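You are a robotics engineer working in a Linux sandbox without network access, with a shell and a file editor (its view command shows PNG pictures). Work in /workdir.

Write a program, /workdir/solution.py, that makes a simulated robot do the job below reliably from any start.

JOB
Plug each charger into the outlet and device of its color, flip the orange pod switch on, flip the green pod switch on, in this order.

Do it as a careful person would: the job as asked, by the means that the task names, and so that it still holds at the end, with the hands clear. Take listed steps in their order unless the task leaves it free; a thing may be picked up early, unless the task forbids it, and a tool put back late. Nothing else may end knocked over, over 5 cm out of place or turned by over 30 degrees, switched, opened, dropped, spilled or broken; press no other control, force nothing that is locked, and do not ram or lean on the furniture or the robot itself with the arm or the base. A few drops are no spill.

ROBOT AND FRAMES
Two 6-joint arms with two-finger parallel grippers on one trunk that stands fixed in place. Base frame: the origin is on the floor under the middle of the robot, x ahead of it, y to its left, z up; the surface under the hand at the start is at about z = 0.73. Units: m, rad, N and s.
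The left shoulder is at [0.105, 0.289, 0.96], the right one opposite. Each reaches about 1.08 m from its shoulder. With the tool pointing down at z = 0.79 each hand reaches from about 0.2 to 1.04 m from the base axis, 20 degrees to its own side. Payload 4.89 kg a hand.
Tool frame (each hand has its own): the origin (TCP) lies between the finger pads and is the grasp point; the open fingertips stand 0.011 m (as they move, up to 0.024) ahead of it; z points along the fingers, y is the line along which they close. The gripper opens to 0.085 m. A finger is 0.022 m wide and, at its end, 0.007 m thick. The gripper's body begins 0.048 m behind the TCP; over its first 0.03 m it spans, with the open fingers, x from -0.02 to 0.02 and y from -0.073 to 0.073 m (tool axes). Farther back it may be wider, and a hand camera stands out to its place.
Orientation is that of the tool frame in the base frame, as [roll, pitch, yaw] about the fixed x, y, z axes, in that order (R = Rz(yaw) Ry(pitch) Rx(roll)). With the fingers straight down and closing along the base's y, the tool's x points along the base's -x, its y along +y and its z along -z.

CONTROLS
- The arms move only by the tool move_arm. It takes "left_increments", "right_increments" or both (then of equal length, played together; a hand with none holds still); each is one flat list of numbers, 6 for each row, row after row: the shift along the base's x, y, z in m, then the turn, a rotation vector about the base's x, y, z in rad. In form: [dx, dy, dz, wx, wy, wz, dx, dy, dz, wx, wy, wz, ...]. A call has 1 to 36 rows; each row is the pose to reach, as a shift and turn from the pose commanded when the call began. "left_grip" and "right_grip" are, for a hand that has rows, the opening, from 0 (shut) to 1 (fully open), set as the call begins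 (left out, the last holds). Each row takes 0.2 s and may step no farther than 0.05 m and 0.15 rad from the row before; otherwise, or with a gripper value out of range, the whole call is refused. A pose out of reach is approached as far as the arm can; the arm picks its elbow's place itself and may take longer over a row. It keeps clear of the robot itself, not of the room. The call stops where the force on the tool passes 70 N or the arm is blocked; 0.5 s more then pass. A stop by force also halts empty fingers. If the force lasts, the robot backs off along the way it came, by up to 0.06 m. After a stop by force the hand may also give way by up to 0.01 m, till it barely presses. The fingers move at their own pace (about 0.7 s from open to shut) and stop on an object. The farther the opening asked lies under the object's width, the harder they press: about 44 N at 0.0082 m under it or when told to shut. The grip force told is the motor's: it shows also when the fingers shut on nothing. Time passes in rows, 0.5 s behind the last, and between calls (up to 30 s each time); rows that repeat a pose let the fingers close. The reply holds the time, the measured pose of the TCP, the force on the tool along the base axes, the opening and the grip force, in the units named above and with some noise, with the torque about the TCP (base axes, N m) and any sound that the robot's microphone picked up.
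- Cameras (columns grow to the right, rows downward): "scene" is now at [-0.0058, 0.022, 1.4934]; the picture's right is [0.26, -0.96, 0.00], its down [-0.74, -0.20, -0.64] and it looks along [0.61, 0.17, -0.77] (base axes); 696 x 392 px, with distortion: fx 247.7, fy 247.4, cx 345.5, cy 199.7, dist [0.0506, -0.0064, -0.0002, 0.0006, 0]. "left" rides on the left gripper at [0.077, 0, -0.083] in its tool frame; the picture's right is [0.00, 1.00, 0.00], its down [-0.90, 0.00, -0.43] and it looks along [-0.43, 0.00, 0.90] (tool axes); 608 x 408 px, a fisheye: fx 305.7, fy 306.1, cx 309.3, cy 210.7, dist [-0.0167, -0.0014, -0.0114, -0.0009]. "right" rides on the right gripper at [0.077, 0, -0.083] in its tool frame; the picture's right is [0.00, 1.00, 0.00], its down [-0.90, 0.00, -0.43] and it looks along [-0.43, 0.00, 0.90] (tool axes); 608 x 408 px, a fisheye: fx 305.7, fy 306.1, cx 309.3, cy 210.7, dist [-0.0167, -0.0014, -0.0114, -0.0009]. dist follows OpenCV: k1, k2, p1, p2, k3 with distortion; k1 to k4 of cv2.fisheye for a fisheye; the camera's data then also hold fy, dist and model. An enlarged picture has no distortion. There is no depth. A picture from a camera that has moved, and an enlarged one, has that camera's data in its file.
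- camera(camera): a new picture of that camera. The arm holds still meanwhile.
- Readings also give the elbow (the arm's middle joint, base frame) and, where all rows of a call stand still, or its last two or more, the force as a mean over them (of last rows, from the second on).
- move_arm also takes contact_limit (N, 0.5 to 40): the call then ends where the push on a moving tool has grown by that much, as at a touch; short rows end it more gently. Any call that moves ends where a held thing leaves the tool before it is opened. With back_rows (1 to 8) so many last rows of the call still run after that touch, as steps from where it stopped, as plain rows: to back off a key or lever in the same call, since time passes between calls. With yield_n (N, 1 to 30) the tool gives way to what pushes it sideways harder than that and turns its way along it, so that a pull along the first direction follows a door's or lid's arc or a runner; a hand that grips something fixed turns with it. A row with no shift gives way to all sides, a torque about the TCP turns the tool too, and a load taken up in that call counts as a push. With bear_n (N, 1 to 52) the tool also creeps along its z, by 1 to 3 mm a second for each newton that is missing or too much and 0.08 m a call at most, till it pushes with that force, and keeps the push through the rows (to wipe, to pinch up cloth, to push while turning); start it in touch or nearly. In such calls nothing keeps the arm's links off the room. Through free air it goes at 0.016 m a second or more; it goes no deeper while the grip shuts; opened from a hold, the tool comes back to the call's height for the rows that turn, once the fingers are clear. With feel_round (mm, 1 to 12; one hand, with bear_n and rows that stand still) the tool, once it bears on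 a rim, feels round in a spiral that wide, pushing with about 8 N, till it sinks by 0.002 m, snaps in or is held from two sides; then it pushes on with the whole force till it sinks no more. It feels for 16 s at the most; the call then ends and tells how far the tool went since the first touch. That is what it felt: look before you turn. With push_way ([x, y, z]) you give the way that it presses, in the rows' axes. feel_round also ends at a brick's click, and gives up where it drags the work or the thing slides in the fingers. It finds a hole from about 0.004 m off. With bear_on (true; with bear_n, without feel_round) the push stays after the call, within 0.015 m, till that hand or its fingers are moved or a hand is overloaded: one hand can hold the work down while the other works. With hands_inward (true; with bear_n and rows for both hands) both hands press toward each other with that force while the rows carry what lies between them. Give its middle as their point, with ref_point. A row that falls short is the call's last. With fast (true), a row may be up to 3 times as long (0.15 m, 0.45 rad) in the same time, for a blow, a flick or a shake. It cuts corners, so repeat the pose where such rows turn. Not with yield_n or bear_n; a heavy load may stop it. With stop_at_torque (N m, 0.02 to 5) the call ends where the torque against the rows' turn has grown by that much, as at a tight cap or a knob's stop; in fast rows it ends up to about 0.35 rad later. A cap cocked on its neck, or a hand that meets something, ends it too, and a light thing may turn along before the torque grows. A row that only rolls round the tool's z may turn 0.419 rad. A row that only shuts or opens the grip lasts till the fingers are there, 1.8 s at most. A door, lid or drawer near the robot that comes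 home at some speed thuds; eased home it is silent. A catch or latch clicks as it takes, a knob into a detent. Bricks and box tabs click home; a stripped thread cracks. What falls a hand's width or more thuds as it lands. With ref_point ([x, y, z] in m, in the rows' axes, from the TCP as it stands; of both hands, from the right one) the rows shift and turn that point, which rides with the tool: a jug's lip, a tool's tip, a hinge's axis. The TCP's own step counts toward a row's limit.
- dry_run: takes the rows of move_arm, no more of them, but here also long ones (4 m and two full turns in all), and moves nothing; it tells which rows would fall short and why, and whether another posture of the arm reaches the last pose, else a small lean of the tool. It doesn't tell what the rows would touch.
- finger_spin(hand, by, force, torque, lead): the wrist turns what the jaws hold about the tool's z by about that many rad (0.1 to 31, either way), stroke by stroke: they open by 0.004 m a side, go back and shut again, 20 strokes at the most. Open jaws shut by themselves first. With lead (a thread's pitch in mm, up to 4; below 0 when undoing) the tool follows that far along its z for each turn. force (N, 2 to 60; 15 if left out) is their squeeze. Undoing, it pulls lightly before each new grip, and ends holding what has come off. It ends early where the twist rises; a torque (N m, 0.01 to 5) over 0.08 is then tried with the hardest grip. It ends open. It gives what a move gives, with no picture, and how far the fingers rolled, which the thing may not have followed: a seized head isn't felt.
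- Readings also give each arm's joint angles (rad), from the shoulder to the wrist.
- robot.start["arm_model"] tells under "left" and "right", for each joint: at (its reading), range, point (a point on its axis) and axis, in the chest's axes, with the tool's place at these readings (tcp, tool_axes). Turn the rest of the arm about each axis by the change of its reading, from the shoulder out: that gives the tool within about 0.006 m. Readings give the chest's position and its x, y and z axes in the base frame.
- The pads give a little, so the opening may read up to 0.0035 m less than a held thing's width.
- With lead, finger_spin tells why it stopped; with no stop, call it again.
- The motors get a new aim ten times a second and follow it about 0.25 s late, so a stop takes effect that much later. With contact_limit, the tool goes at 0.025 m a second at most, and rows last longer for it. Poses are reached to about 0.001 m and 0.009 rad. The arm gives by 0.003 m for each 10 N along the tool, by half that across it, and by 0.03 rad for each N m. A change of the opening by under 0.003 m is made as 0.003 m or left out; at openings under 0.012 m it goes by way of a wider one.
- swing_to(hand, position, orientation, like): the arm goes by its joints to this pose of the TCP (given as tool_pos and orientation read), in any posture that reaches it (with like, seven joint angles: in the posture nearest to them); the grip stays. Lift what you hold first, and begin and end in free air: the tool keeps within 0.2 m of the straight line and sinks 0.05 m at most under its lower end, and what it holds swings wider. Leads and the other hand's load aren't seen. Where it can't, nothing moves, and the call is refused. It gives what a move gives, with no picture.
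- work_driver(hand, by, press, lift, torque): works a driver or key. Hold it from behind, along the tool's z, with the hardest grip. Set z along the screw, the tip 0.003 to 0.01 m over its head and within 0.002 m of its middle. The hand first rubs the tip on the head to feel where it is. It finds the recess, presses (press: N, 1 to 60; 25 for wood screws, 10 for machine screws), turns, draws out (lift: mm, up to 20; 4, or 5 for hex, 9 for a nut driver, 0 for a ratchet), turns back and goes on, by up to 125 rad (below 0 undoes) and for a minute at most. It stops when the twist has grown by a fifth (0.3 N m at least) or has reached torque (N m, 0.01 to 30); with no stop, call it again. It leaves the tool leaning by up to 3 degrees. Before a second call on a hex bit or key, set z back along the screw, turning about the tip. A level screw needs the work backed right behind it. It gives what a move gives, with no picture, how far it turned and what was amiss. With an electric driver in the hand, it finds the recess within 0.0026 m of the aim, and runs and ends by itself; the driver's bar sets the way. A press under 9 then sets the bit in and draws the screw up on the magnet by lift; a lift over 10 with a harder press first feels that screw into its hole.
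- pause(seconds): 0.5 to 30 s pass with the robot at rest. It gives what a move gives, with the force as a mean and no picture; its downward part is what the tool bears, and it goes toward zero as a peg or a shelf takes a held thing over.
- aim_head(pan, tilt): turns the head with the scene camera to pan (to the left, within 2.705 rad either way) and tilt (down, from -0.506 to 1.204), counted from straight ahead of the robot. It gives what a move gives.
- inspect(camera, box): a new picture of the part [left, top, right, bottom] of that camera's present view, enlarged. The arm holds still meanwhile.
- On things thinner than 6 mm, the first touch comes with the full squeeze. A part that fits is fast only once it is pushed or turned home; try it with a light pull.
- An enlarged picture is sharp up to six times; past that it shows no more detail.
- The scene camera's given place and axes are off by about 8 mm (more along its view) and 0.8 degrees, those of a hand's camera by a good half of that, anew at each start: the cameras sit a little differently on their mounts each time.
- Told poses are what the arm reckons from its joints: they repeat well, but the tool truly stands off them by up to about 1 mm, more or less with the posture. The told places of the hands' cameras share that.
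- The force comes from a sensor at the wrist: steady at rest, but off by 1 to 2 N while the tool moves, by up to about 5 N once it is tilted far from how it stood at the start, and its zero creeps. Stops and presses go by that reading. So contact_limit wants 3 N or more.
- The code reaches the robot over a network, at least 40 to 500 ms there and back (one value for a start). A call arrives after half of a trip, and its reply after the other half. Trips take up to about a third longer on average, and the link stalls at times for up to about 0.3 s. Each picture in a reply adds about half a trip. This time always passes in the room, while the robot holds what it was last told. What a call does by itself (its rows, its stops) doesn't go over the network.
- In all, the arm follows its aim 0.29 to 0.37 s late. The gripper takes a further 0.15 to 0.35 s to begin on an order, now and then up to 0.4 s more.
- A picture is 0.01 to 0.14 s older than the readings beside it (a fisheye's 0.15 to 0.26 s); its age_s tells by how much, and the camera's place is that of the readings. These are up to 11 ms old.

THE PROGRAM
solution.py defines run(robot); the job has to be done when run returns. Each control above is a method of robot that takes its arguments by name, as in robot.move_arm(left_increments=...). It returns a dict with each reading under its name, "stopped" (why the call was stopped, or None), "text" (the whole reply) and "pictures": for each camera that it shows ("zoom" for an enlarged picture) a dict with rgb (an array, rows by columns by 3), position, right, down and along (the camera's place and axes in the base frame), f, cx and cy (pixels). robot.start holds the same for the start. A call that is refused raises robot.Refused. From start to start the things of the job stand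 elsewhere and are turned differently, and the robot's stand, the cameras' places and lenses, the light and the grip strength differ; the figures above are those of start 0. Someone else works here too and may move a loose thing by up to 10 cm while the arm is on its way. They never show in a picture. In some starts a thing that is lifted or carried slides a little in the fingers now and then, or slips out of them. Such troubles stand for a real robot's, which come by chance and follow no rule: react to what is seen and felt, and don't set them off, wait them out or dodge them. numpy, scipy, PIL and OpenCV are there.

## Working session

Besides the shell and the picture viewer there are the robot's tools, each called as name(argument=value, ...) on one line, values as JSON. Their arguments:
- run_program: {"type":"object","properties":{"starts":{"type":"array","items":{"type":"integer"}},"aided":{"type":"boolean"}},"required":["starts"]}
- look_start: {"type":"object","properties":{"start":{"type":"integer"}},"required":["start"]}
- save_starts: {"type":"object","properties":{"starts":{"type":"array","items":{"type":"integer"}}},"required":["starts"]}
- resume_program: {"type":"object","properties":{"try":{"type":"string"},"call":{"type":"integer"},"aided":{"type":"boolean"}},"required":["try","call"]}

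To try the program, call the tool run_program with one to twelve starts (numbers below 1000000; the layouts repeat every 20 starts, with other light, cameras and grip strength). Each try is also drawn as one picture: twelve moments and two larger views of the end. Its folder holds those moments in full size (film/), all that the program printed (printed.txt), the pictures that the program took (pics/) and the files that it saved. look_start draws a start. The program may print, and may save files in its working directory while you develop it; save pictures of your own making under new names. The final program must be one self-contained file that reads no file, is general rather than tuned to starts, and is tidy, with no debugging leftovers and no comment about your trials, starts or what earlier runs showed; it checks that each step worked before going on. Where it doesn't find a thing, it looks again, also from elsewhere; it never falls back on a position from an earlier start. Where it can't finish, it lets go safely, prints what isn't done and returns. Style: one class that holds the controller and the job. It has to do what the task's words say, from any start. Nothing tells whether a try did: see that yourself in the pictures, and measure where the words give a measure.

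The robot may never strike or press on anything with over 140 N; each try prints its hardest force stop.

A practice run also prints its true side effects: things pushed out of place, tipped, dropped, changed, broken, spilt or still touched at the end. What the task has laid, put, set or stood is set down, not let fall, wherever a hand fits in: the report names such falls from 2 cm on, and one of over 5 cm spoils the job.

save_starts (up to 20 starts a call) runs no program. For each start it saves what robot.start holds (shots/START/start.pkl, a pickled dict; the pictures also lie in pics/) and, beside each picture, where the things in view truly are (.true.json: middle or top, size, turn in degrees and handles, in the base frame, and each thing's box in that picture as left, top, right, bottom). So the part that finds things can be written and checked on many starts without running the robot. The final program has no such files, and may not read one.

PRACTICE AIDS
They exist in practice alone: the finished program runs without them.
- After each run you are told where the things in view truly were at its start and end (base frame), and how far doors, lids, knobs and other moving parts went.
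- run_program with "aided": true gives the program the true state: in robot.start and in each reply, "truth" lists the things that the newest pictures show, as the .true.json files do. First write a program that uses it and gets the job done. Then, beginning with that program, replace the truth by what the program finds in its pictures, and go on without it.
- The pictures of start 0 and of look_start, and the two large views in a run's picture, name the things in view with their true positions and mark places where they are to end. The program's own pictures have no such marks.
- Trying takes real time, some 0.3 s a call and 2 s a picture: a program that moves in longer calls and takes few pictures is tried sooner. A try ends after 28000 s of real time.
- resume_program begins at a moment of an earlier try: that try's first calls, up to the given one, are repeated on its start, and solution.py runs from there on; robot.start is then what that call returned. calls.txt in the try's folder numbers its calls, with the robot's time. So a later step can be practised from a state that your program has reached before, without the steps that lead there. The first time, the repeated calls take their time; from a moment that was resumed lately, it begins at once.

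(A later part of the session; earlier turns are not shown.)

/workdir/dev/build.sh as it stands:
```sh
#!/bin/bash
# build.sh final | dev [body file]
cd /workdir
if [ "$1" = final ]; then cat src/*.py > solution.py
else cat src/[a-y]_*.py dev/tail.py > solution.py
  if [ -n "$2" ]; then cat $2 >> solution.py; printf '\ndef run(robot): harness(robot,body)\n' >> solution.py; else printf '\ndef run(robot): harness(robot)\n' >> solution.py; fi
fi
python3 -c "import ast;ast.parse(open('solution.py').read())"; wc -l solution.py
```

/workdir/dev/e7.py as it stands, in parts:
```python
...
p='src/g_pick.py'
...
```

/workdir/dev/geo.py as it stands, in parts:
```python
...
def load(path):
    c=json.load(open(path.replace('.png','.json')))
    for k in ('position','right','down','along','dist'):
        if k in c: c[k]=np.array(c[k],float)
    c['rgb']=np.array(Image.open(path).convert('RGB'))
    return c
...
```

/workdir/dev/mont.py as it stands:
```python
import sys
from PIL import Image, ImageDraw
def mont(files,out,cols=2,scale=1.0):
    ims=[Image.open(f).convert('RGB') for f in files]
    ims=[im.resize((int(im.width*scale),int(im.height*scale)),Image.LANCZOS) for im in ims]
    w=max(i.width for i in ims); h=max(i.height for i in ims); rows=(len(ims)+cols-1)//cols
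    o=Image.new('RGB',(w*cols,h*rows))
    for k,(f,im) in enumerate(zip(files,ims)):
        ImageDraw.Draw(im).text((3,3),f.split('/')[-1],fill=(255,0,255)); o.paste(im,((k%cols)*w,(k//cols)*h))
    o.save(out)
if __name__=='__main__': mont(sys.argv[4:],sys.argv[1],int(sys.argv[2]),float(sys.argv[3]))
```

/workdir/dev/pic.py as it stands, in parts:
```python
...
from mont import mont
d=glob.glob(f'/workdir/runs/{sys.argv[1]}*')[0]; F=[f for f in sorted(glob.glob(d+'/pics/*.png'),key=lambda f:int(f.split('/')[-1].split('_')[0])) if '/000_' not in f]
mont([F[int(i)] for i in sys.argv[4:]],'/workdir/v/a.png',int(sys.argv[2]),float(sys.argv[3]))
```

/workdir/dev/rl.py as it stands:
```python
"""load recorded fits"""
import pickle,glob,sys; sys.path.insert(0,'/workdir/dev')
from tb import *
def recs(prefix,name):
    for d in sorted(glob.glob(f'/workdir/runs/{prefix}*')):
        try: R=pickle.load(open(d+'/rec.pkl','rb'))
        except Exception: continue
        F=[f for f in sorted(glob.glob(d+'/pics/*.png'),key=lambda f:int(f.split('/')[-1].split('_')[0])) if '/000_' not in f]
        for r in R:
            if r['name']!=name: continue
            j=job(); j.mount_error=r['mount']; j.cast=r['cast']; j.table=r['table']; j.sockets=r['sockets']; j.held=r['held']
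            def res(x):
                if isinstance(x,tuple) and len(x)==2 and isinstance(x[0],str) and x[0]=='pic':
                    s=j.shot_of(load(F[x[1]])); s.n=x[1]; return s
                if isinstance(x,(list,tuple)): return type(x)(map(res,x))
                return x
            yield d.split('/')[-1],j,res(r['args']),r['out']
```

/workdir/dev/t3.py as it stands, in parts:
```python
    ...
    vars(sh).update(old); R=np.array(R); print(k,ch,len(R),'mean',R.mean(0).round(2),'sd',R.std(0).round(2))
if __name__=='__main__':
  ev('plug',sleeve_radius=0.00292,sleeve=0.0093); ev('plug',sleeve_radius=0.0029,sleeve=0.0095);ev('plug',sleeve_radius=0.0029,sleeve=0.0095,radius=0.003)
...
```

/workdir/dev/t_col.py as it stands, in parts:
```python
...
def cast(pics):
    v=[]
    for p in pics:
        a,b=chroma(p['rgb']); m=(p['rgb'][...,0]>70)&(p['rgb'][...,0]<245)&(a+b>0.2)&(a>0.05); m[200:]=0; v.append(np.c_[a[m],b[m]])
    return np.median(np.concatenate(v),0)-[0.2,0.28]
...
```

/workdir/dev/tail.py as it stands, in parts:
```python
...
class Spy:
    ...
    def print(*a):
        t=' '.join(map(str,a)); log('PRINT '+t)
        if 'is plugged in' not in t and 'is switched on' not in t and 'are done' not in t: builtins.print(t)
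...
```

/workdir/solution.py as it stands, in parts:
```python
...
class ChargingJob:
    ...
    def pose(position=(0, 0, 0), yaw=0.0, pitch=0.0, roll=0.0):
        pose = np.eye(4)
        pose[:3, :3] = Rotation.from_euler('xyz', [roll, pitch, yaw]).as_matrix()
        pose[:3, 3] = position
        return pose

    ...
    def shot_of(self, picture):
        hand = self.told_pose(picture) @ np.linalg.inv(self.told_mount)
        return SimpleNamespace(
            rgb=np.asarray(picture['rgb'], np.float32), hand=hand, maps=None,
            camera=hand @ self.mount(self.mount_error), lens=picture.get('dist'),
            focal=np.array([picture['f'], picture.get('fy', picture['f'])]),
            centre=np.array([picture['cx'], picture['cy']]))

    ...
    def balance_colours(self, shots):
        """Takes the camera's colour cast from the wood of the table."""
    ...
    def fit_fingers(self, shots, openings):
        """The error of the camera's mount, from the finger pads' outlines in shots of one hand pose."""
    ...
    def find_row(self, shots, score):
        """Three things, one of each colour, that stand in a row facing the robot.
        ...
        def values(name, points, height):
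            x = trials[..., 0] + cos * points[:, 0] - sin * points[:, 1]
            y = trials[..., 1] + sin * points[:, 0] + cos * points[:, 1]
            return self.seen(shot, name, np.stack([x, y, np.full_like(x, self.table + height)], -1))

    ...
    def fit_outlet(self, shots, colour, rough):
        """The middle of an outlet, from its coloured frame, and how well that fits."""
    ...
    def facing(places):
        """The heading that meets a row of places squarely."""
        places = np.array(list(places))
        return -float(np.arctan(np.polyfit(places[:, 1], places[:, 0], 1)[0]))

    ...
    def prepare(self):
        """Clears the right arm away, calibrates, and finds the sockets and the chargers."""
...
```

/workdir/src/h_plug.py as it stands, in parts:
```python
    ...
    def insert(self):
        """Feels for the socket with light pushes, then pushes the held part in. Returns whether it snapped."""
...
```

View /workdir/v/a.png

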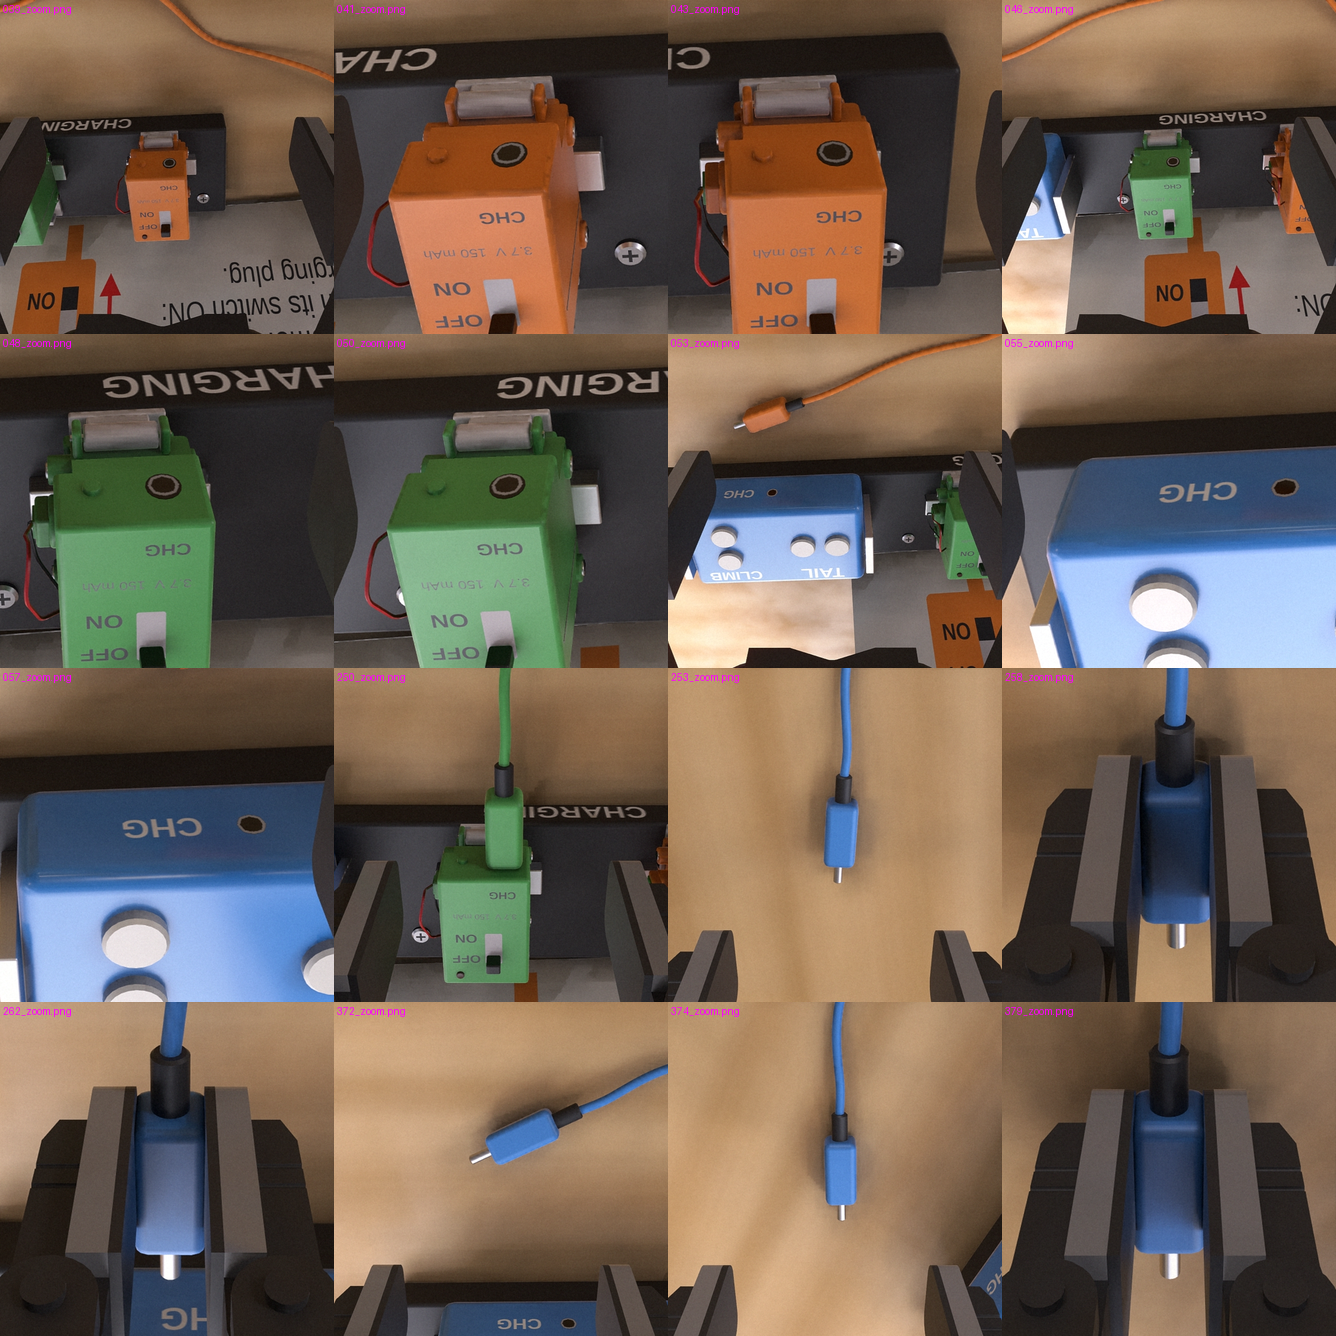

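```bash
cd /workdir; cat dev/tb.py; cat dev/ed.py; cat dev/t_po.py; ls runs/023_start193/pics | grep png | sort -n | tr '\n' ' '; ls runs | cut -d_ -f1 | uniq -c | tr '\n' ' '; ls runs/*/rec.pkl | wc -l
```

```text
"""offline test bed"""
import sys,glob,json,re,time; sys.path.insert(0,'/workdir/dev')
import numpy as np, cv2
from geo import load
from types import SimpleNamespace as NS
src=''.join(open(f).read() for f in sorted(glob.glob('/workdir/src/[a-y]_*.py')))
G={}; exec(compile(src,'core','exec'),G); CJ=G['ChargingJob']
def job():
    j=CJ.__new__(CJ); j.mount_error=np.zeros(6); j.cast=np.zeros(2); j.table=0.73
    j.told_mount=j.pose([-0.0769,0,0.0826]); j.told_mount[:3,:3]=G['Rotation'].from_matrix([[0.0,0.9026,0.4305],[1.0,0,0],[0,0.4305,-0.9026]]).as_matrix(); return j
def draw(j,shot,solids,col=(255,0,255),im=None):
    im=shot.rgb.astype(np.uint8).copy() if im is None else im
    for s in solids:
        P,_=j.outline(shot,s,4)
        for u,v in j.project(shot,P).round().astype(int):
            if 0<=v<im.shape[0] and 0<=u<im.shape[1]: im[v,u]=col
    return im
def save(ims,cols=3,out='/workdir/v/a.png',scale=1):
    h=max(i.shape[0] for i in ims); w=max(i.shape[1] for i in ims); rows=-(-len(ims)//cols); o=np.zeros((h*rows,w*cols,3),np.uint8)
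    for k,i in enumerate(ims): o[k//cols*h:k//cols*h+i.shape[0],k%cols*w:k%cols*w+i.shape[1]]=i
    cv2.imwrite(out,cv2.resize(o,None,fx=scale,fy=scale,interpolation=cv2.INTER_AREA)[...,::-1])
def sub(p,a,b):
    p='/workdir/'+p; s=open(p).read(); assert a in s,(p,a); open(p,'w').write(s.replace(a,b))
def between(p,a,b,new):
    p='/workdir/'+p; s=open(p).read(); i=s.index(a); k=s.index(b,i) if b else len(s); open(p,'w').write(s[:i]+new+s[k:])
from rl import *
import itertools
res={}
for pre in ('014','015','016'):
  prev=None
  for d,j,a,o in recs(pre,'spot_ports'):
    if a[3]>0.02: prev=None; continue
    if prev is None: prev=a; continue
    shots=[prev[0],a[0]]; prev=None; j.table=0.7305
    f=j.pair_up_port(shots,a[1],a[2]); yaw=j.yaw_of(a[2])
    fits=[[j.fit_port(s,a[1],j.pose(p,yaw)) for p in j.spot_ports(s,a[1],a[2],0.015)] for s in shots]
    m,miss=j.triangulate(shots,[x[0][0] for x in fits])
    res.setdefault(d,[]).append(f"{a[1][0]} "+('NONE' if f is None else '%.1f %.1f %.1f'%((f[0,3]*1e3+5)%50-5,(f[1,3]*1e3+15)%50-15,f[2,3]*1e3))+' q'+'/'.join(','.join('%.1f'%q for _,q in x) for x in fits)+' m%.1f'%(miss*1e3))
for d,r in res.items(): print(d[-2:],' | '.join(r))
000_left.png 000_right.png 000_scene.png 005_zoom.png 007_zoom.png 010_left.png 012_left.png 015_left.png 017_left.png 020_left.png 022_left.png 025_zoom.png 027_zoom.png 029_zoom.png 032_zoom.png 034_zoom.png 036_zoom.png 039_zoom.png 041_zoom.png 043_zoom.png 046_zoom.png 048_zoom.png 050_zoom.png 053_zoom.png 055_zoom.png 057_zoom.png 060_zoom.png 073_zoom.png 086_zoom.png 092_zoom.png 097_zoom.png 117_zoom.png 119_zoom.png 125_zoom.png 130_zoom.png 196_zoom.png 198_zoom.png 200_zoom.png 202_left.png 204_zoom.png 207_left.png 209_left.png 211_left.png 213_left.png 215_left.png 218_left.png 220_left.png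 222_zoom.png 224_left.png 226_left.png 229_left.png 231_left.png 233_left.png 235_left.png 237_left.png 240_zoom.png 242_left.png 244_left.png 246_left.png 248_left.png 250_left.png 253_left.png 255_left.png 257_zoom.png 262_zoom.png 271_zoom.png 273_zoom.png 279_zoom.png 282_zoom.png 304_zoom.png 306_zoom.png 312_zoom.png 317_zoom.png 337_zoom.png 339_left.png 341_zoom.png 346_zoom.png 350_zoom.png 365_zoom.png 367_zoom.png 373_zoom.png 378_zoom.png 398_zoom.png 400_zoom.png 406_zoom.png 409_zoom.png 424_zoom.png 426_zoom.png 428_zoom.png 430_zoom.png 432_zoom.png 434_zoom.png 436_zoom.png 438_zoom.png 440_zoom.png 453_zoom.png 455_zoom.png 457_zoom.png 459_zoom.png 473_zoom.png 475_zoom.png       1 002       1 003       1 004       1 005      10 006      10 007       1 008       1 009       3 010       3 011       1 012       1 013       1 014       8 015       8 016       2 017      10 018       8 019      10 020       6 021      10 022      10 023 63
```

```bash
cd /workdir; python3 - <<'E'
import sys; sys.path.insert(0,'dev')
from mont import mont
import glob
d='runs/023_start193/pics/'
mont([glob.glob(d+f'{n}_*.png')[0] for n in ('092','097','117','119','125','130','196','198','200','202','204','222','240','257','262','271','273','279','282','304')],'v/a.png',5,0.45)
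E
sed -n 100,205p runs/023_start193/calls.txt | awk '{printf "%s:%s%s ", $1,$2,substr($4,1,1)}'
```

```text
100:153.2m 101:154.3m 102:154.4i 103:157.0m 104:164.3m 105:167.8m 106:168.0i 107:169.7m 108:171.7m 109:173.1m 110:174.5m 111:176.3m 112:177.3m 113:178.3m 114:179.3m 115:180.8m 116:182.4m 117:183.4m 118:184.4m 119:185.4m 120:186.8m 121:188.2m 122:189.9m 123:190.9m 124:191.9m 125:192.9m 126:194.3m 127:195.7m 128:197.1m 129:198.9m 130:199.9m 131:200.9m 132:201.9m 133:203.0m 134:204.4m 135:205.8m 136:207.4m 137:208.4m 138:209.4m 139:210.4m 140:211.8m 141:213.3m 142:214.7m 143:216.3m 144:217.3m 145:218.2m 146:219.3m 147:220.7m 148:222.8m 149:223.8m 150:224.8m 151:225.9m 152:226.9m 153:227.9m 154:229.0m 155:230.0m 156:231.0m 157:232.2m 158:233.4m 159:234.6m 160:235.8m 161:237.0m 162:239.2m 163:240.6m 164:242.0m 165:242.2i 166:244.0m 167:244.1i 168:246.1m 169:246.2i 170:248.6m 171:248.8c 172:251.4m 173:251.5i 174:253.9m 175:254.1c 176:256.1m 177:256.2c 178:258.9m 179:259.1c 180:262.2m 181:262.4c 182:265.1m 183:265.3c 184:268.4m 185:268.6c 186:271.3m 187:271.5c 188:275.6m 189:275.8i 190:278.2m 191:278.4c 192:280.3m 193:280.7c 194:283.4m 195:283.6c 196:286.7m 197:286.9c 198:289.6m 199:289.8c 200:292.9m 201:293.1c 202:295.6m 203:295.8c 204:299.9m 205:300.1i 
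```

View /workdir/v/a.png

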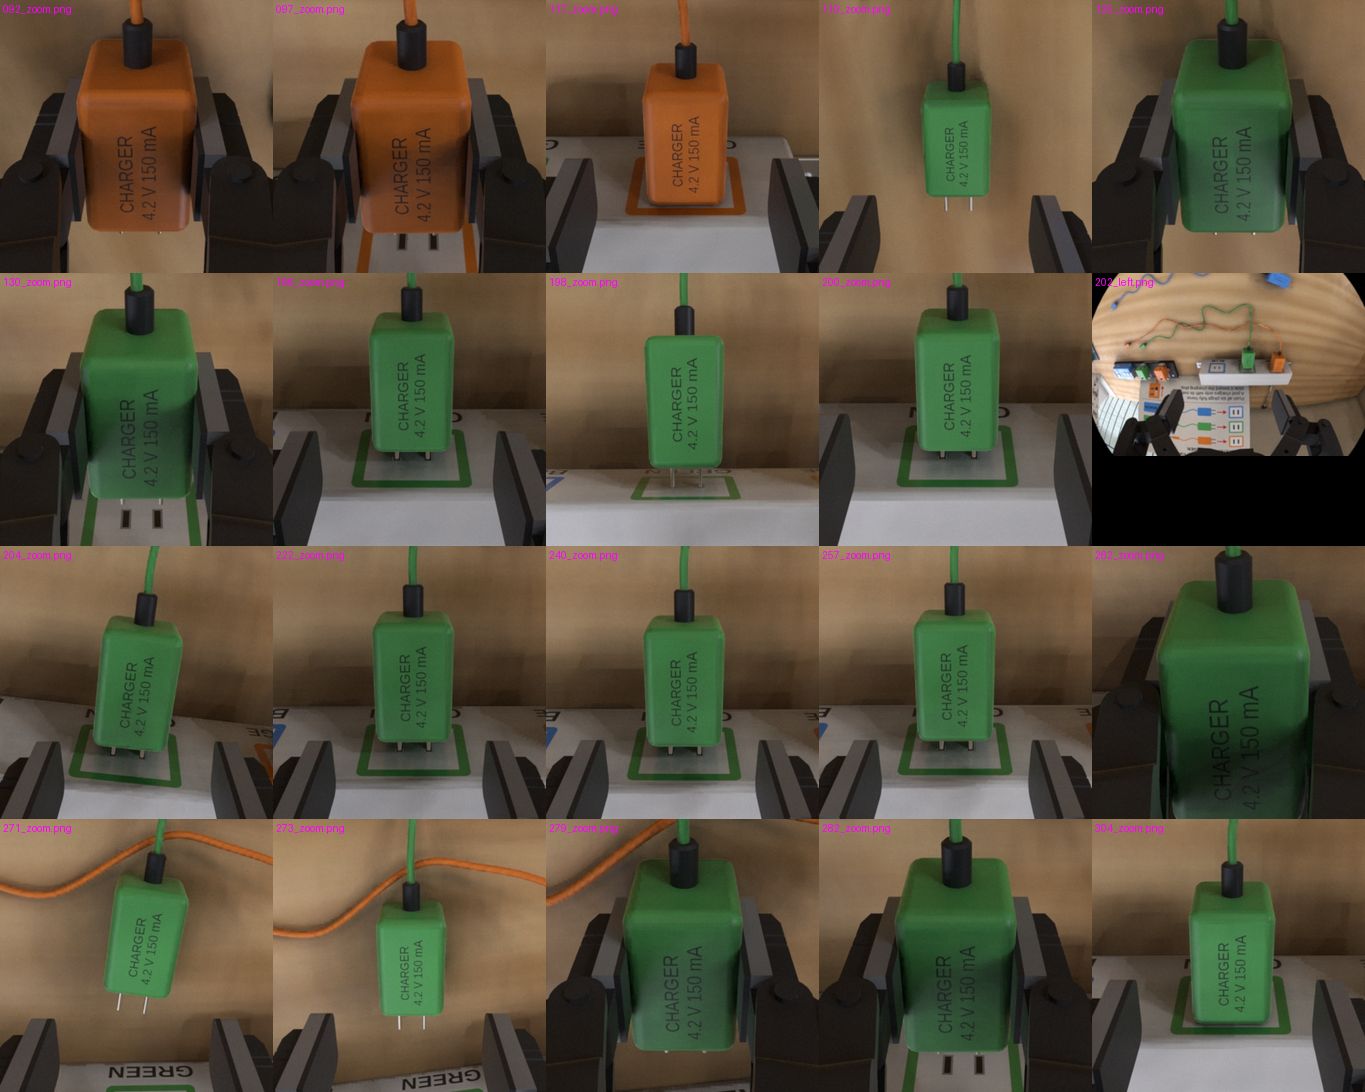

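```bash
cd /workdir; cp solution.py dev/final_v1.py; cp -r src dev/src_023; dev/build.sh dev
```

```text
1481 solution.py
```

run_program(starts=[193], aided=true)

```text
start 193: the program ran to its end; ended at 449 s after 295 calls; force stops 0; side effects: none; picture: runs/024_start193/film.png
truly, at the start (base frame, m): orange charger lead middle [0.664, 0.14, 0.735]; orange charger middle [0.676, 0.4, 0.747], turned -18.0 degrees; orange charger plug middle [0.68, -0.106, 0.736], turned -162.0 degrees; green charger lead middle [0.595, 0.327, 0.733]; green charger middle [0.568, 0.574, 0.747], turned -6.0 degrees; green charger plug middle [0.669, 0.103, 0.736], turned -150.0 degrees; blue charger lead middle [0.463, 0.271, 0.733]; blue charger middle [0.477, 0.507, 0.747], turned -16.0 degrees; blue charger plug middle [0.498, 0.049, 0.736], turned -160.0 degrees; charging chart middle [0.891, 0.255, 0.863], turned -89.0 degrees
truly, at the end (base frame, m): orange charger lead middle [0.604, 0.34, 0.745]; orange charger middle [0.697, 0.535, 0.772], turned -90.0 degrees; orange charger plug middle [0.706, 0.186, 0.776], turned -90.0 degrees; green charger lead middle [0.607, 0.28, 0.746]; green charger middle [0.698, 0.45, 0.771], turned -90.0 degrees; green charger plug middle [0.706, 0.106, 0.776], turned -90.0 degrees; blue charger lead middle [0.62, 0.179, 0.753]; blue charger middle [0.698, 0.365, 0.772], turned -90.0 degrees; blue charger plug middle [0.706, -0.01, 0.763], turned -90.0 degrees; green pod switch middle [0.748, 0.102, 0.789], slid to 0.006 (shut 0.0, open 0.006); charging chart middle [0.891, 0.255, 0.863], turned -89.0 degrees; red shaft gear middle [0.624, -0.378, 0.77], turned -90.0 degrees; receiver module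 middle [0.678, -0.25, 0.755], turned -90.0 degrees; drive housing middle [0.525, -0.32, 0.751], turned -90.0 degrees; yellow gear middle [0.624, -0.242, 0.752], turned -90.0 degrees
truly, parts that move: red mailer right inner wall turns from 90 (shut) to 0 (open) degrees: 0 at the start, 0 to 0 on the way, 0 at the end; orange pod switch slides from 0 (shut) to 6 (open) mm: -0 at the start, -0 to 6 on the way, 6 at the end; green pod switch slides from 0 (shut) to 6 (open) mm: -0 at the start, -0 to 6 on the way, 6 at the end
seated 6 switched ['orange', 'green']
```

```bash
cd /workdir; grep -n "green charger" runs/024_start193/log.txt | cut -c1-170 | head; awk '/^> insert/{n++} n==2' runs/024_start193/log.txt | head -24 | cut -c1-230; tail -1 runs/024_start193/log.txt | cut -c1-700; grep fit_fingers runs/024_start193/log.txt; cat dev/geo.py | head -30
```

```text
80:> examine ((green charger))
83:= fit_lying (pic23 green charger <[568.9, 578.0, 747.1] ypr[82.5, 0.0, 0.0]>) -> {pose=<[567.2, 572.6, 747.1] ypr[83.8, 0.0, 0.0]> quality=0.8984 on_side=False}
85:> plan_grasp ((green charger) {pose=<[567.2, 572.6, 747.1] ypr[83.8, 0.0, 0.0]> quality=0.8984 on_side=False rating=1.747 shot=pic23})
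87:> tow ((green charger) {pose=<[567.2, 572.6, 747.1] ypr[83.8, 0.0, 0.0]> quality=0.8984 on_side=False rating=1.747 shot=pic23} {hand=<[566.9, 569.7, 757.8] ypr[83.8, 0
167:> examine ((green charger))
170:= fit_lying (pic29 green charger <[569.5, 614.3, 747.1] ypr[82.5, 0.0, 0.0]>) -> {pose=<[567.7, 612.5, 747.1] ypr[83.8, 0.0, 0.0]> quality=0.8819 on_side=False}
172:> plan_grasp ((green charger) {pose=<[567.7, 612.5, 747.1] ypr[83.8, 0.0, 0.0]> quality=0.8819 on_side=False rating=1.747 shot=pic29})
174:> take ((green charger) {pose=<[567.7, 612.5, 747.1] ypr[83.8, 0.0, 0.0]> quality=0.8819 on_side=False rating=1.747 shot=pic29} {hand=<[567.4, 609.5, 757.8] ypr[83.8,
179:< take None {part=(green charger) width=0.03 on_side=False grip=<[2.7, -0.0, -11.2] ypr[0.2, -0.1, 0.0]>}
182:= fit_part (pic30 green charger <[567.7, 612.6, 748.9] ypr[83.8, -0.1, 0.0]> (0.0028 0.0005 0.0008 0.005 0.02 0.005) (60 40 25 15 8 4)) -> (<[567.8, 613.1, 748.3] ypr
> insert ()
  #108 t172 d[8.9, 0.3, -17.7, 3.1, 4.3, 6.2] {'contact_limit': 5} p[0.6743, 0.4496, 0.7851] o[3.137, -0.009, 3.136] F[-0.2, -0.1, -0.3] w0.03  
  #109 t173 d[0.5, -0.4, 0.6, -1.9, -6.6, -0.8] {'contact_limit': 5} p[0.6755, 0.4491, 0.786] o[3.133, 0.0, 3.137] F[0.1, -0.3, -0.3] w0.03  
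  #110 t175 d[9.3, -0.0, -0.0, 0.0, 0.0, 0.0] {'contact_limit': 8} p[0.682, 0.4494, 0.7853] o[3.135, -0.007, 3.137] F[-7.3, -0.8, -0.3] w0.03  
> push ([1.0, -0.0004, -0.0] [0.1, -0.3, -0.3] 0.0119 22)
  #111 t176 d[3.0, -0.0, -0.0, 0.0, 0.0, 0.0]  p[0.6842, 0.4493, 0.7855] o[3.137, -0.007, 3.14] F[-9.9, 1.3, -0.8] w0.03  
  #112 t177 d[3.0, -0.0, -0.0, 0.0, 0.0, 0.0]  p[0.6872, 0.4495, 0.7852] o[3.139, -0.007, 3.138] F[-11.0, 0.4, 0.5] w0.03  
  #113 t178 d[3.0, -0.0, -0.0, 0.0, 0.0, 0.0]  p[0.688, 0.4493, 0.7854] o[3.138, -0.01, 3.138] F[-17.7, -0.3, 2.2] w0.03  
  #114 t179 d[1.5, -0.0, -0.0, 0.0, 0.0, 0.0]  p[0.6884, 0.4493, 0.7855] o[3.138, -0.014, 3.14] F[-22.3, 1.4, 3.1] w0.03  
< push False {part=(green charger) width=0.03 on_side=False grip=<[2.8, 0.1, -13.7] ypr[0.3, -0.1, -0.2]>}
> push ([1.0, -0.0004, -0.0] [0.1, -0.3, -0.3] 0.005597 58)
  #115 t180 d[2.8, -0.0, -0.0, 0.0, 0.0, 0.0]  p[0.6893, 0.4494, 0.7856] o[3.138, -0.016, 3.138] F[-26.1, -0.3, 2.9] w0.03  
  #116 t181 d[2.3, -0.0, -0.0, 0.0, 0.0, 0.0]  p[0.6895, 0.4493, 0.7857] o[3.138, -0.019, 3.138] F[-34.6, 0.6, 4.8] w0.03  
  #117 t182 d[2.2, -0.0, -0.0, 0.0, 0.0, 0.0]  p[0.6927, 0.4495, 0.7856] o[3.136, -0.019, 3.14] F[-31.3, 0.9, 4.7] w0.03  ['heard: snap']
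< push True {part=(green charger) width=0.03 on_side=False grip=<[2.8, 0.1, -13.7] ypr[0.3, -0.1, -0.2]>}
> relax ([0.1, -0.3, -0.3])
  #118 t183 d[-7.1, 0.3, 1.1, 0.0, 0.0, 0.0]  p[0.6939, 0.4495, 0.7855] o[3.137, -0.014, 3.138] F[-0.8, -0.9, -6.1] w0.03  
  #119 t184 d[-0.2, -0.1, -1.3, 0.0, 0.0, 0.0]  p[0.6938, 0.4495, 0.7854] o[3.138, -0.009, 3.138] F[-2.2, -1.5, -5.3] w0.03  
  #120 t186 d[-0.5, -0.3, -1.1, 0.0, 0.0, 0.0]  p[0.6937, 0.4495, 0.7854] o[3.138, -0.007, 3.138] F[-5.8, -2.1, 0.1] w0.03  
  #121 t188 d[-1.3, -0.4, 0.1, 0.0, 0.0, 0.0]  p[0.6935, 0.4495, 0.7851] o[3.138, 0.002, 3.138] F[3.3, 0.7, -2.0] w0.03  
  #122 t189 d[0.7, 0.2, -0.4, 0.0, 0.0, 0.0]  p[0.6934, 0.4495, 0.7851] o[3.138, 0.002, 3.138] F[2.0, 1.0, -0.6] w0.03  
< relax None {part=(green charger) width=0.03 on_side=False grip=<[2.8, 0.1, -13.7] ypr[0.3, -0.1, -0.2]>}
  #123 t192 d[0.0, 0.0, 0.0, 0.0, 0.0, 0.0] {'left_grip': 0.4588235294117647} p[0.6939, 0.449, 0.7844] o[3.138, 0.002, 3.138] F[0.1, -0.3, 0.1] w0.0396  
< insert True 
sockets {('orange', 'charger')=<[720.6, 534.2, 772.1] ypr[-0.0, 0.0, 0.0]> ('green', 'charger')=<[720.6, 449.3, 772.1] ypr[-0.0, 0.0, 0.0]> ('blue', 'charger')=<[720.5, 364.6, 772.1] ypr[-0.0, 0.0, 0.0]> ('orange', 'plug')=<[719.5, 186.2, 777.1] ypr[-0.0, 0.0, 0.0]> ('green', 'plug')=<[719.5, 106.1, 777.1] ypr[-0.0, 0.0, 0.0]> ('blue', 'plug')=<[719.4, -10.2, 763.6] ypr[-0.0, 0.0, 0.0]>} table 0.7301 cpu 8
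= fit_fingers ((pic0 pic1) (0.0852 0.0281)) -> ([-0.0011, 0.0027, 0.0059, 0.0014, -0.0022, 0.0017] 0.972)
import numpy as np, json, cv2, pickle
from PIL import Image
def load(path):
    c=json.load(open(path.replace('.png','.json')))
    for k in ('position','right','down','along','dist'):
        if k in c: c[k]=np.array(c[k],float)
    c['rgb']=np.array(Image.open(path).convert('RGB'))
    return c
def axes(c): return np.stack([c['right'],c['down'],c['along']],1)
def project(c,P):
    P=np.asarray(P,float); q=(P-c['position'])@axes(c)
    m=c.get('model'); fy=c.get('fy',c['f'])
    if m=='fisheye':
        r=np.hypot(q[...,0],q[...,1])+1e-12; th=np.arctan2(r,q[...,2]); k=c['dist']
        d=th*(1+k[0]*th**2+k[1]*th**4+k[2]*th**6+k[3]*th**8)
        x=q[...,0]/r*d; y=q[...,1]/r*d
    else:
        x=q[...,0]/q[...,2]; y=q[...,1]/q[...,2]
        if m=='radial':
            k1,k2,p1,p2,k3=c['dist']; r2=x*x+y*y; s=1+k1*r2+k2*r2**2+k3*r2**3
            x,y=x*s+2*p1*x*y+p2*(r2+2*x*x), y*s+p1*(r2+2*y*y)+2*p2*x*y
    return np.stack([c['f']*x+c['cx'],fy*y+c['cy']],-1)
def ray(c,uv):
    uv=np.asarray(uv,float); fy=c.get('fy',c['f']); m=c.get('model')
    x=(uv[...,0]-c['cx'])/c['f']; y=(uv[...,1]-c['cy'])/fy
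    if m=='fisheye':
        d=np.hypot(x,y)+1e-12; th=d.copy(); k=c['dist']
        for _ in range(12): th=d/(1+k[0]*th**2+k[1]*th**4+k[2]*th**6+k[3]*th**8)
        v=np.stack([x/d*np.sin(th),y/d*np.sin(th),np.cos(th)],-1)
    else:
```

```bash
cd /workdir; cat > dev/replay.py <<'E'
"""replay the perception of prepare() on the pictures of a run, with the code that ran there"""
import sys,glob,pickle; sys.path.insert(0,'/workdir/dev')
import numpy as np
from geo import load
from types import SimpleNamespace as NS
def pics(d): return [f for f in sorted(glob.glob(d+'/pics/*.png'),key=lambda f:int(f.split('/')[-1].split('_')[0])) if '/000_' not in f]
def replay(d):
    G={}; exec(open(d+'/solution.py').read(),G); CJ=G['ChargingJob']; F=pics(d)
    p0=load(d+'/pics/000_left.png')
    j=CJ.__new__(CJ); j.told_mount=j.pose([-0.0769,0,0.0826]); j.told_mount[:3,:3]=G['Rotation'].from_matrix([[0.0,0.9026,0.4305],[1.0,0,0],[0,0.4305,-0.9026]]).as_matrix()
    return CJ,F,p0
E
cat runs/023_start193/pics/000_left.json; echo; cat runs/023_start193/pics/130_zoom.json; ls runs/023_start193/film; ls shots | head -30 | tr '\n' ' '
```

```text
{"position": [0.5776, 0.4251, 1.1891], "right": [0.0017, 1.0, 0.0007], "down": [0.9034, -0.0018, 0.4289], "along": [0.4289, -0.0, -0.9034], "f": 305.7, "cx": 309.3, "cy": 210.7, "fy": 306.1, "dist": [-0.0167, -0.0014, -0.0114, -0.0009], "model": "fisheye", "age_s": 0.227}
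{"position": [0.5704, 0.4491, 0.8854], "right": [0.0009, 1.0, 0.005], "down": [0.9058, -0.003, 0.4236], "along": [0.4236, 0.0041, -0.9058], "f": 947.7, "cx": 336.8, "cy": 71.6, "age_s": 0.232}00_0s.png
01_25s.png
02_65s.png
03_89s.png
04_113s.png
05_164s.png
06_204s.png
07_283s.png
08_354s.png
09_438s.png
10_602s.png
11_634s.png
0 1 10 11 12 13 14 15 16 17 18 19 2 3 4 5 6 7 8 9 
```

save_starts(starts=[180,181,182,183,184,185,186,187,188,189,190,191,192,193,194,195,196,197,198,199])

```text
shots/180: start.pkl, pics/000_scene.true.json, pics/000_right.true.json, pics/000_left.true.json
shots/181: start.pkl, pics/000_scene.true.json, pics/000_right.true.json, pics/000_left.true.json
shots/182: start.pkl, pics/000_scene.true.json, pics/000_right.true.json, pics/000_left.true.json
shots/183: start.pkl, pics/000_scene.true.json, pics/000_right.true.json, pics/000_left.true.json
shots/184: start.pkl, pics/000_scene.true.json, pics/000_right.true.json, pics/000_left.true.json
shots/185: start.pkl, pics/000_scene.true.json, pics/000_right.true.json, pics/000_left.true.json
shots/186: start.pkl, pics/000_scene.true.json, pics/000_right.true.json, pics/000_left.true.json
shots/187: start.pkl, pics/000_scene.true.json, pics/000_right.true.json, pics/000_left.true.json
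shots/188: start.pkl, pics/000_scene.true.json, pics/000_right.true.json, pics/000_left.true.json
shots/189: start.pkl, pics/000_scene.true.json, pics/000_right.true.json, pics/000_left.true.json
shots/190: start.pkl, pics/000_scene.true.json, pics/000_right.true.json, pics/000_left.true.json
shots/191: start.pkl, pics/000_scene.true.json, pics/000_right.true.json, pics/000_left.true.json
shots/192: start.pkl, pics/000_scene.true.json, pics/000_right.true.json, pics/000_left.true.json
shots/193: start.pkl, pics/000_scene.true.json, pics/000_right.true.json, pics/000_left.true.json
shots/194: start.pkl, pics/000_scene.true.json, pics/000_right.true.json, pics/000_left.true.json
shots/195: start.pkl, pics/000_scene.true.json, pics/000_right.true.json, pics/000_left.true.json
shots/196: start.pkl, pics/000_scene.true.json, pics/000_right.true.json, pics/000_left.true.json
shots/197: start.pkl, pics/000_scene.true.json, pics/000_right.true.json, pics/000_left.true.json
shots/198: start.pkl, pics/000_scene.true.json, pics/000_right.true.json, pics/000_left.true.json
shots/199: start.pkl, pics/000_scene.true.json, pics/000_right.true.json, pics/000_left.true.json
```

```bash
cd /workdir; cat > dev/replay.py <<'E'
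"""replay the perception of prepare() on the pictures of a run, with the code that ran there"""
import sys,glob,pickle; sys.path.insert(0,'/workdir/dev')
import numpy as np
from geo import load
from types import SimpleNamespace as NS
def pics(d): return [f for f in sorted(glob.glob(d+'/pics/*.png'),key=lambda f:int(f.split('/')[-1].split('_')[0])) if '/000_' not in f]
def strip(x):
    if isinstance(x,NS): return ('pic',x.n) if hasattr(x,'rgb') else x
    if isinstance(x,(list,tuple)): return type(x)(map(strip,x))
    return x
def replay(d,names=('spot_ports',)):
    G={}; exec(open(d+'/solution.py').read(),G); CJ=G['ChargingJob']; F=pics(d)
    start=pickle.load(open('/workdir/shots/%s/start.pkl'%d.split('start')[-1],'rb'))
    j=CJ(NS(start=start)); n=[0]; w=[0]; rec=[]
    def shot(*a):
        s=j.shot_of(load(F[n[0]])); s.n=n[0]; n[0]+=1; return s
    j.zoom=j.look=shot; j.go=j.travel=lambda *a,**k:None
    j.set_opening=lambda o: w.__setitem__(0,o+0.00015); j.width=lambda: w[0]; j.note_parts=lambda *a:None
    for name in names:
        def wrap(fn,name=name):
            def f(*a):
                out=fn(*a); rec.append(dict(name=name,args=strip(a),out=out,mount=j.mount_error.copy(),cast=j.cast.copy(),table=j.table,sockets=dict(j.sockets),held=None,told=j.told_mount)); return out
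            return f
        setattr(j,name,wrap(getattr(j,name)))
    j.prepare()
    return j,F,rec
if __name__=='__main__':
    for d in sorted(glob.glob('/workdir/runs/%s*'%sys.argv[1])):
        j,F,rec=replay(d); pickle.dump(rec,open(d+'/rec.pkl','wb'))
        print(d[-3:],np.round(j.mount_error*1e3,1),' | '.join('%.1f %.1f %.1f'%((p[0,3]*1e3+5)%50-5,(p[1,3]*1e3+20)%50-20,p[2,3]*1e3) for p in j.sockets.values()))
E
sed -i "s/j.held=r\['held'\]/j.held=r['held']; j.told_mount=r.get('told',j.told_mount)/" dev/rl.py
python3 dev/replay.py 022; python3 dev/replay.py 023
```

```text
180 [-3.2 -4.  -0.5 -1.3 -0.8 -1.8] 20.4 -15.5 772.2 | 20.5 -0.4 772.2 | 20.3 14.7 772.2 | 20.2 -13.9 776.3 | 20.1 6.2 776.3 | 19.9 -10.3 762.8
181 [-3.  -1.9  1.  -3.   2.3  2.2] 20.2 -16.1 773.2 | 20.4 -0.9 773.2 | 20.1 14.2 773.2 | 19.8 -14.2 777.5 | 19.9 5.6 777.5 | 19.4 -10.9 764.0
182 [  5.   -2.2 -13.9  -1.    3.7  -3.9] 20.4 -15.8 772.8 | 20.7 -1.0 772.8 | 20.1 14.3 772.8 | 19.9 -14.4 776.9 | 19.8 5.5 776.9 | 19.4 -11.2 763.4
183 [-0.9 -2.4 -1.1 -3.7  1.9  0.7] 20.1 -13.8 772.3 | 20.0 1.1 772.3 | 19.9 16.1 772.3 | 20.5 -12.0 776.3 | 20.6 8.0 776.3 | 20.4 -9.0 762.8
184 [-8.7 -3.6  1.6 -6.6  2.6  1.1] 20.1 -15.5 773.0 | 19.6 -0.5 773.0 | 19.5 14.7 773.0 | 19.7 -14.0 776.9 | 20.0 5.9 776.9 | 19.7 -10.3 763.4
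185 [-2.1 -0.5  4.3 -0.7 -0.1  1. ] 21.2 -15.0 772.7 | 21.5 -0.2 772.7 | 21.4 14.4 772.7 | 22.1 -14.0 775.9 | 21.9 5.8 775.9 | 21.6 -10.9 762.4
the blue outlet was not found; looking again
190 [-8.6  2.1  5.2  2.6  1.2  0.2] 20.7 -16.0 772.8 | 20.3 -0.8 772.8 | 20.4 14.1 772.8 | 20.0 -14.4 776.9 | 19.8 5.4 776.9 | 19.7 14.5 763.4
191 [-1.8 -4.1  6.1 -0.3 -4.  -1.3] 19.9 -15.1 770.8 | 20.0 0.1 770.8 | 20.0 15.5 770.8 | 19.0 -13.0 775.9 | 19.1 7.0 775.9 | 19.0 -9.5 762.4
192 [ 1.9  1.  -6.  -1.2 -0.1  4.9] 20.8 -15.9 772.2 | 20.9 -0.7 772.2 | 20.8 14.3 772.2 | 19.9 -14.0 777.1 | 20.0 5.9 777.1 | 19.8 -10.5 763.6
193 [-1.1  2.7  6.   1.5 -1.7  1.8] 20.3 -15.7 772.4 | 20.2 -0.5 772.4 | 20.1 14.6 772.4 | 19.6 -13.9 776.9 | 19.8 6.1 776.9 | 19.5 -10.2 763.4
the orange outlet was not found; looking againTraceback (most recent call last):
  File "/workdir/dev/replay.py", line 29, in <module>
    j,F,rec=replay(d); pickle.dump(rec,open(d+'/rec.pkl','wb'))
            ~~~~~~^^^
  File "/workdir/dev/replay.py", line 25, in replay
    j.prepare()
    ~~~~~~~~~^^
  File "<string>", line 727, in prepare
RuntimeError: the power strip and the holder were not both found
Traceback (most recent call last):
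  File "/workdir/dev/replay.py", line 29, in <module>
    j,F,rec=replay(d); pickle.dump(rec,open(d+'/rec.pkl','wb'))
            ~~~~~~^^^
  File "/workdir/dev/replay.py", line 25, in replay
    j.prepare()
    ~~~~~~~~~^^
  File "<string>", line 727, in prepare
RuntimeError: the power strip and the holder were not both found
```

```bash
cd /workdir; for s in 022_start186 023_start194; do ls runs/$s/pics | grep png | sort -n | head -32 | tr '\n' ' '; echo; done; python3 - <<'E'
import sys; sys.path.insert(0,'dev')
from mont import mont
from replay import pics
mont(pics('runs/022_start186')[:6]+pics('runs/023_start194')[:6],'v/a.png',6,0.4)
E
```

```text
000_left.png 000_right.png 000_scene.png 005_zoom.png 008_zoom.png 010_left.png 013_left.png 015_left.png 018_left.png 020_left.png 023_left.png 026_zoom.png 028_zoom.png 030_zoom.png 033_zoom.png 035_zoom.png 037_zoom.png 040_zoom.png 042_zoom.png 044_zoom.png 047_zoom.png 049_zoom.png 051_zoom.png 054_zoom.png 056_zoom.png 058_zoom.png 061_zoom.png 074_zoom.png 087_zoom.png 093_zoom.png 097_zoom.png 118_zoom.png 
000_left.png 000_right.png 000_scene.png 005_zoom.png 008_zoom.png 010_left.png 013_left.png 015_left.png 018_left.png 020_left.png 023_left.png 026_zoom.png 028_zoom.png 030_zoom.png 033_zoom.png 035_zoom.png 037_zoom.png 040_zoom.png 042_zoom.png 044_zoom.png 047_zoom.png 049_zoom.png 051_zoom.png 054_zoom.png 056_zoom.png 058_zoom.png 061_zoom.png 067_zoom.png 072_zoom.png 095_zoom.png 097_zoom.png 110_zoom.png 
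```

View /workdir/v/a.png

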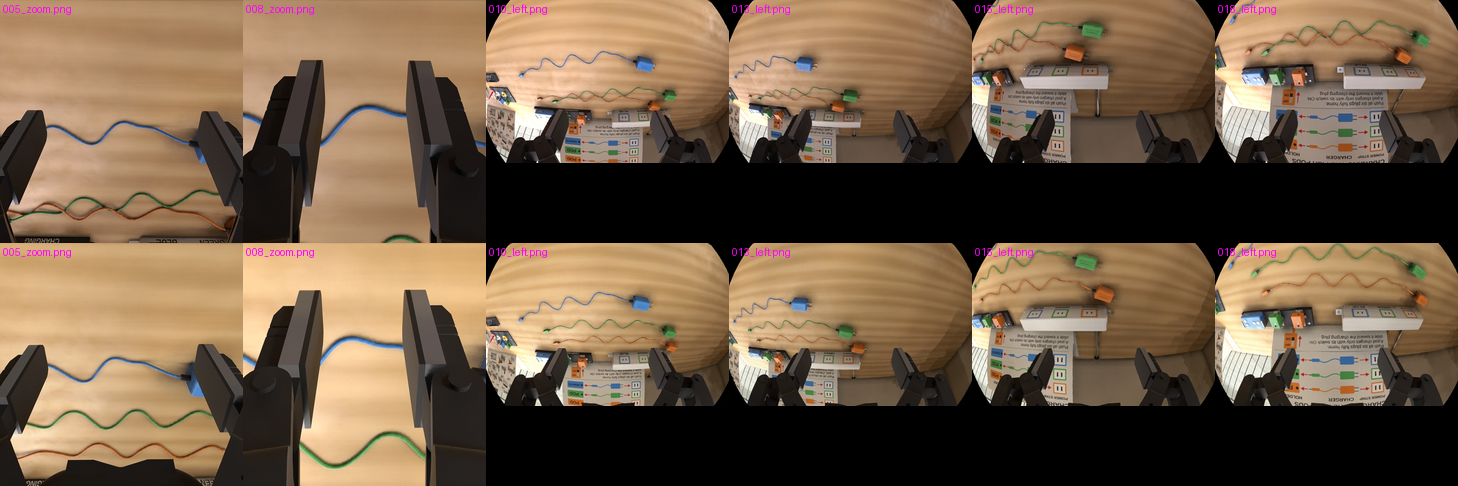

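```bash
cd /workdir; cat > /tmp/q.py <<'E'
import sys; sys.path.insert(0,'/workdir/dev')
from replay import *
import replay as R
for d in ('022_start186','023_start194'):
    d='/workdir/runs/'+d
    G={}; exec(open(d+'/solution.py').read(),G); CJ=G['ChargingJob']; F=pics(d)
    start=pickle.load(open('/workdir/shots/%s/start.pkl'%d.split('start')[-1],'rb'))
    j=CJ(NS(start=start)); print(np.round(j.told_mount,4)); print(start['pictures']['left']['position'],load(d+'/pics/000_left.png')['position'])
    S=lambda n:j.shot_of(load(F[n]))
    e,q=j.fit_fingers([S(0),S(1)],[0.0852,0.0281]); print(np.round(e*1e3,1),q); j.mount_error=e
    shots=[S(n) for n in range(2,8)]; j.balance_colours(shots)
    row=j.find_row(shots,j.outlet_score); print(row)
    yaw=j.facing(row.values())
    for k,(c,p) in enumerate(sorted(row.items(),key=lambda i:-i[1][1])):
        f,q=j.fit_outlet([S(8+2*k),S(9+2*k)],c,j.pose(p+[0,0,0.042],yaw)); print(c,np.round(f[:3,3],4),q,F[8+2*k][-12:])
E
python3 /tmp/q.py
```

```text
[[-5.000e-04  9.024e-01  4.309e-01 -7.720e-02]
 [ 1.000e+00 -4.000e-04  2.100e-03 -2.000e-04]
 [ 2.100e-03  4.309e-01 -9.024e-01  8.250e-02]
 [ 0.000e+00  0.000e+00  0.000e+00  1.000e+00]]
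[0.4157 0.4286 1.2234] [0.4157 0.4286 1.2234]
[-2.9 -0.1 -0.8 -2.2  5.3  4.5] 0.7106382978723405
{'orange': array([0.723, 0.539, 0.73 ]), 'green': array([0.72 , 0.452, 0.73 ]), 'blue': array([0.717, 0.365, 0.73 ])}
orange [0.7203 0.5348 0.7739] 0.6781609195402298 026_zoom.png
green [0.7211 0.4499 0.7732] 0.5019230769230769 030_zoom.png
blue [0.7199 0.3645 0.7744] 0.6041666666666666 035_zoom.png
[[-9.000e-04  9.026e-01  4.305e-01 -7.670e-02]
 [ 1.000e+00  1.200e-03 -4.000e-04  4.000e-04]
 [-9.000e-04  4.305e-01 -9.026e-01  8.260e-02]
 [ 0.000e+00  0.000e+00  0.000e+00  1.000e+00]]
[0.5361 0.4107 1.1879] [0.5361 0.4107 1.1879]
[-0.4  0.9  2.9  4.2  3.7 -3.2] 0.8088888888888889
{'orange': array([0.723, 0.536, 0.73 ]), 'green': array([0.723, 0.449, 0.73 ]), 'blue': array([0.72 , 0.359, 0.73 ])}
orange [0.72   0.5344 0.7729] 0.9274809160305344 026_zoom.png
green [0.7199 0.4497 0.7729] 0.8876190476190476 030_zoom.png
blue [0.7196 0.3647 0.773 ] 0.7286527514231499 035_zoom.png
```

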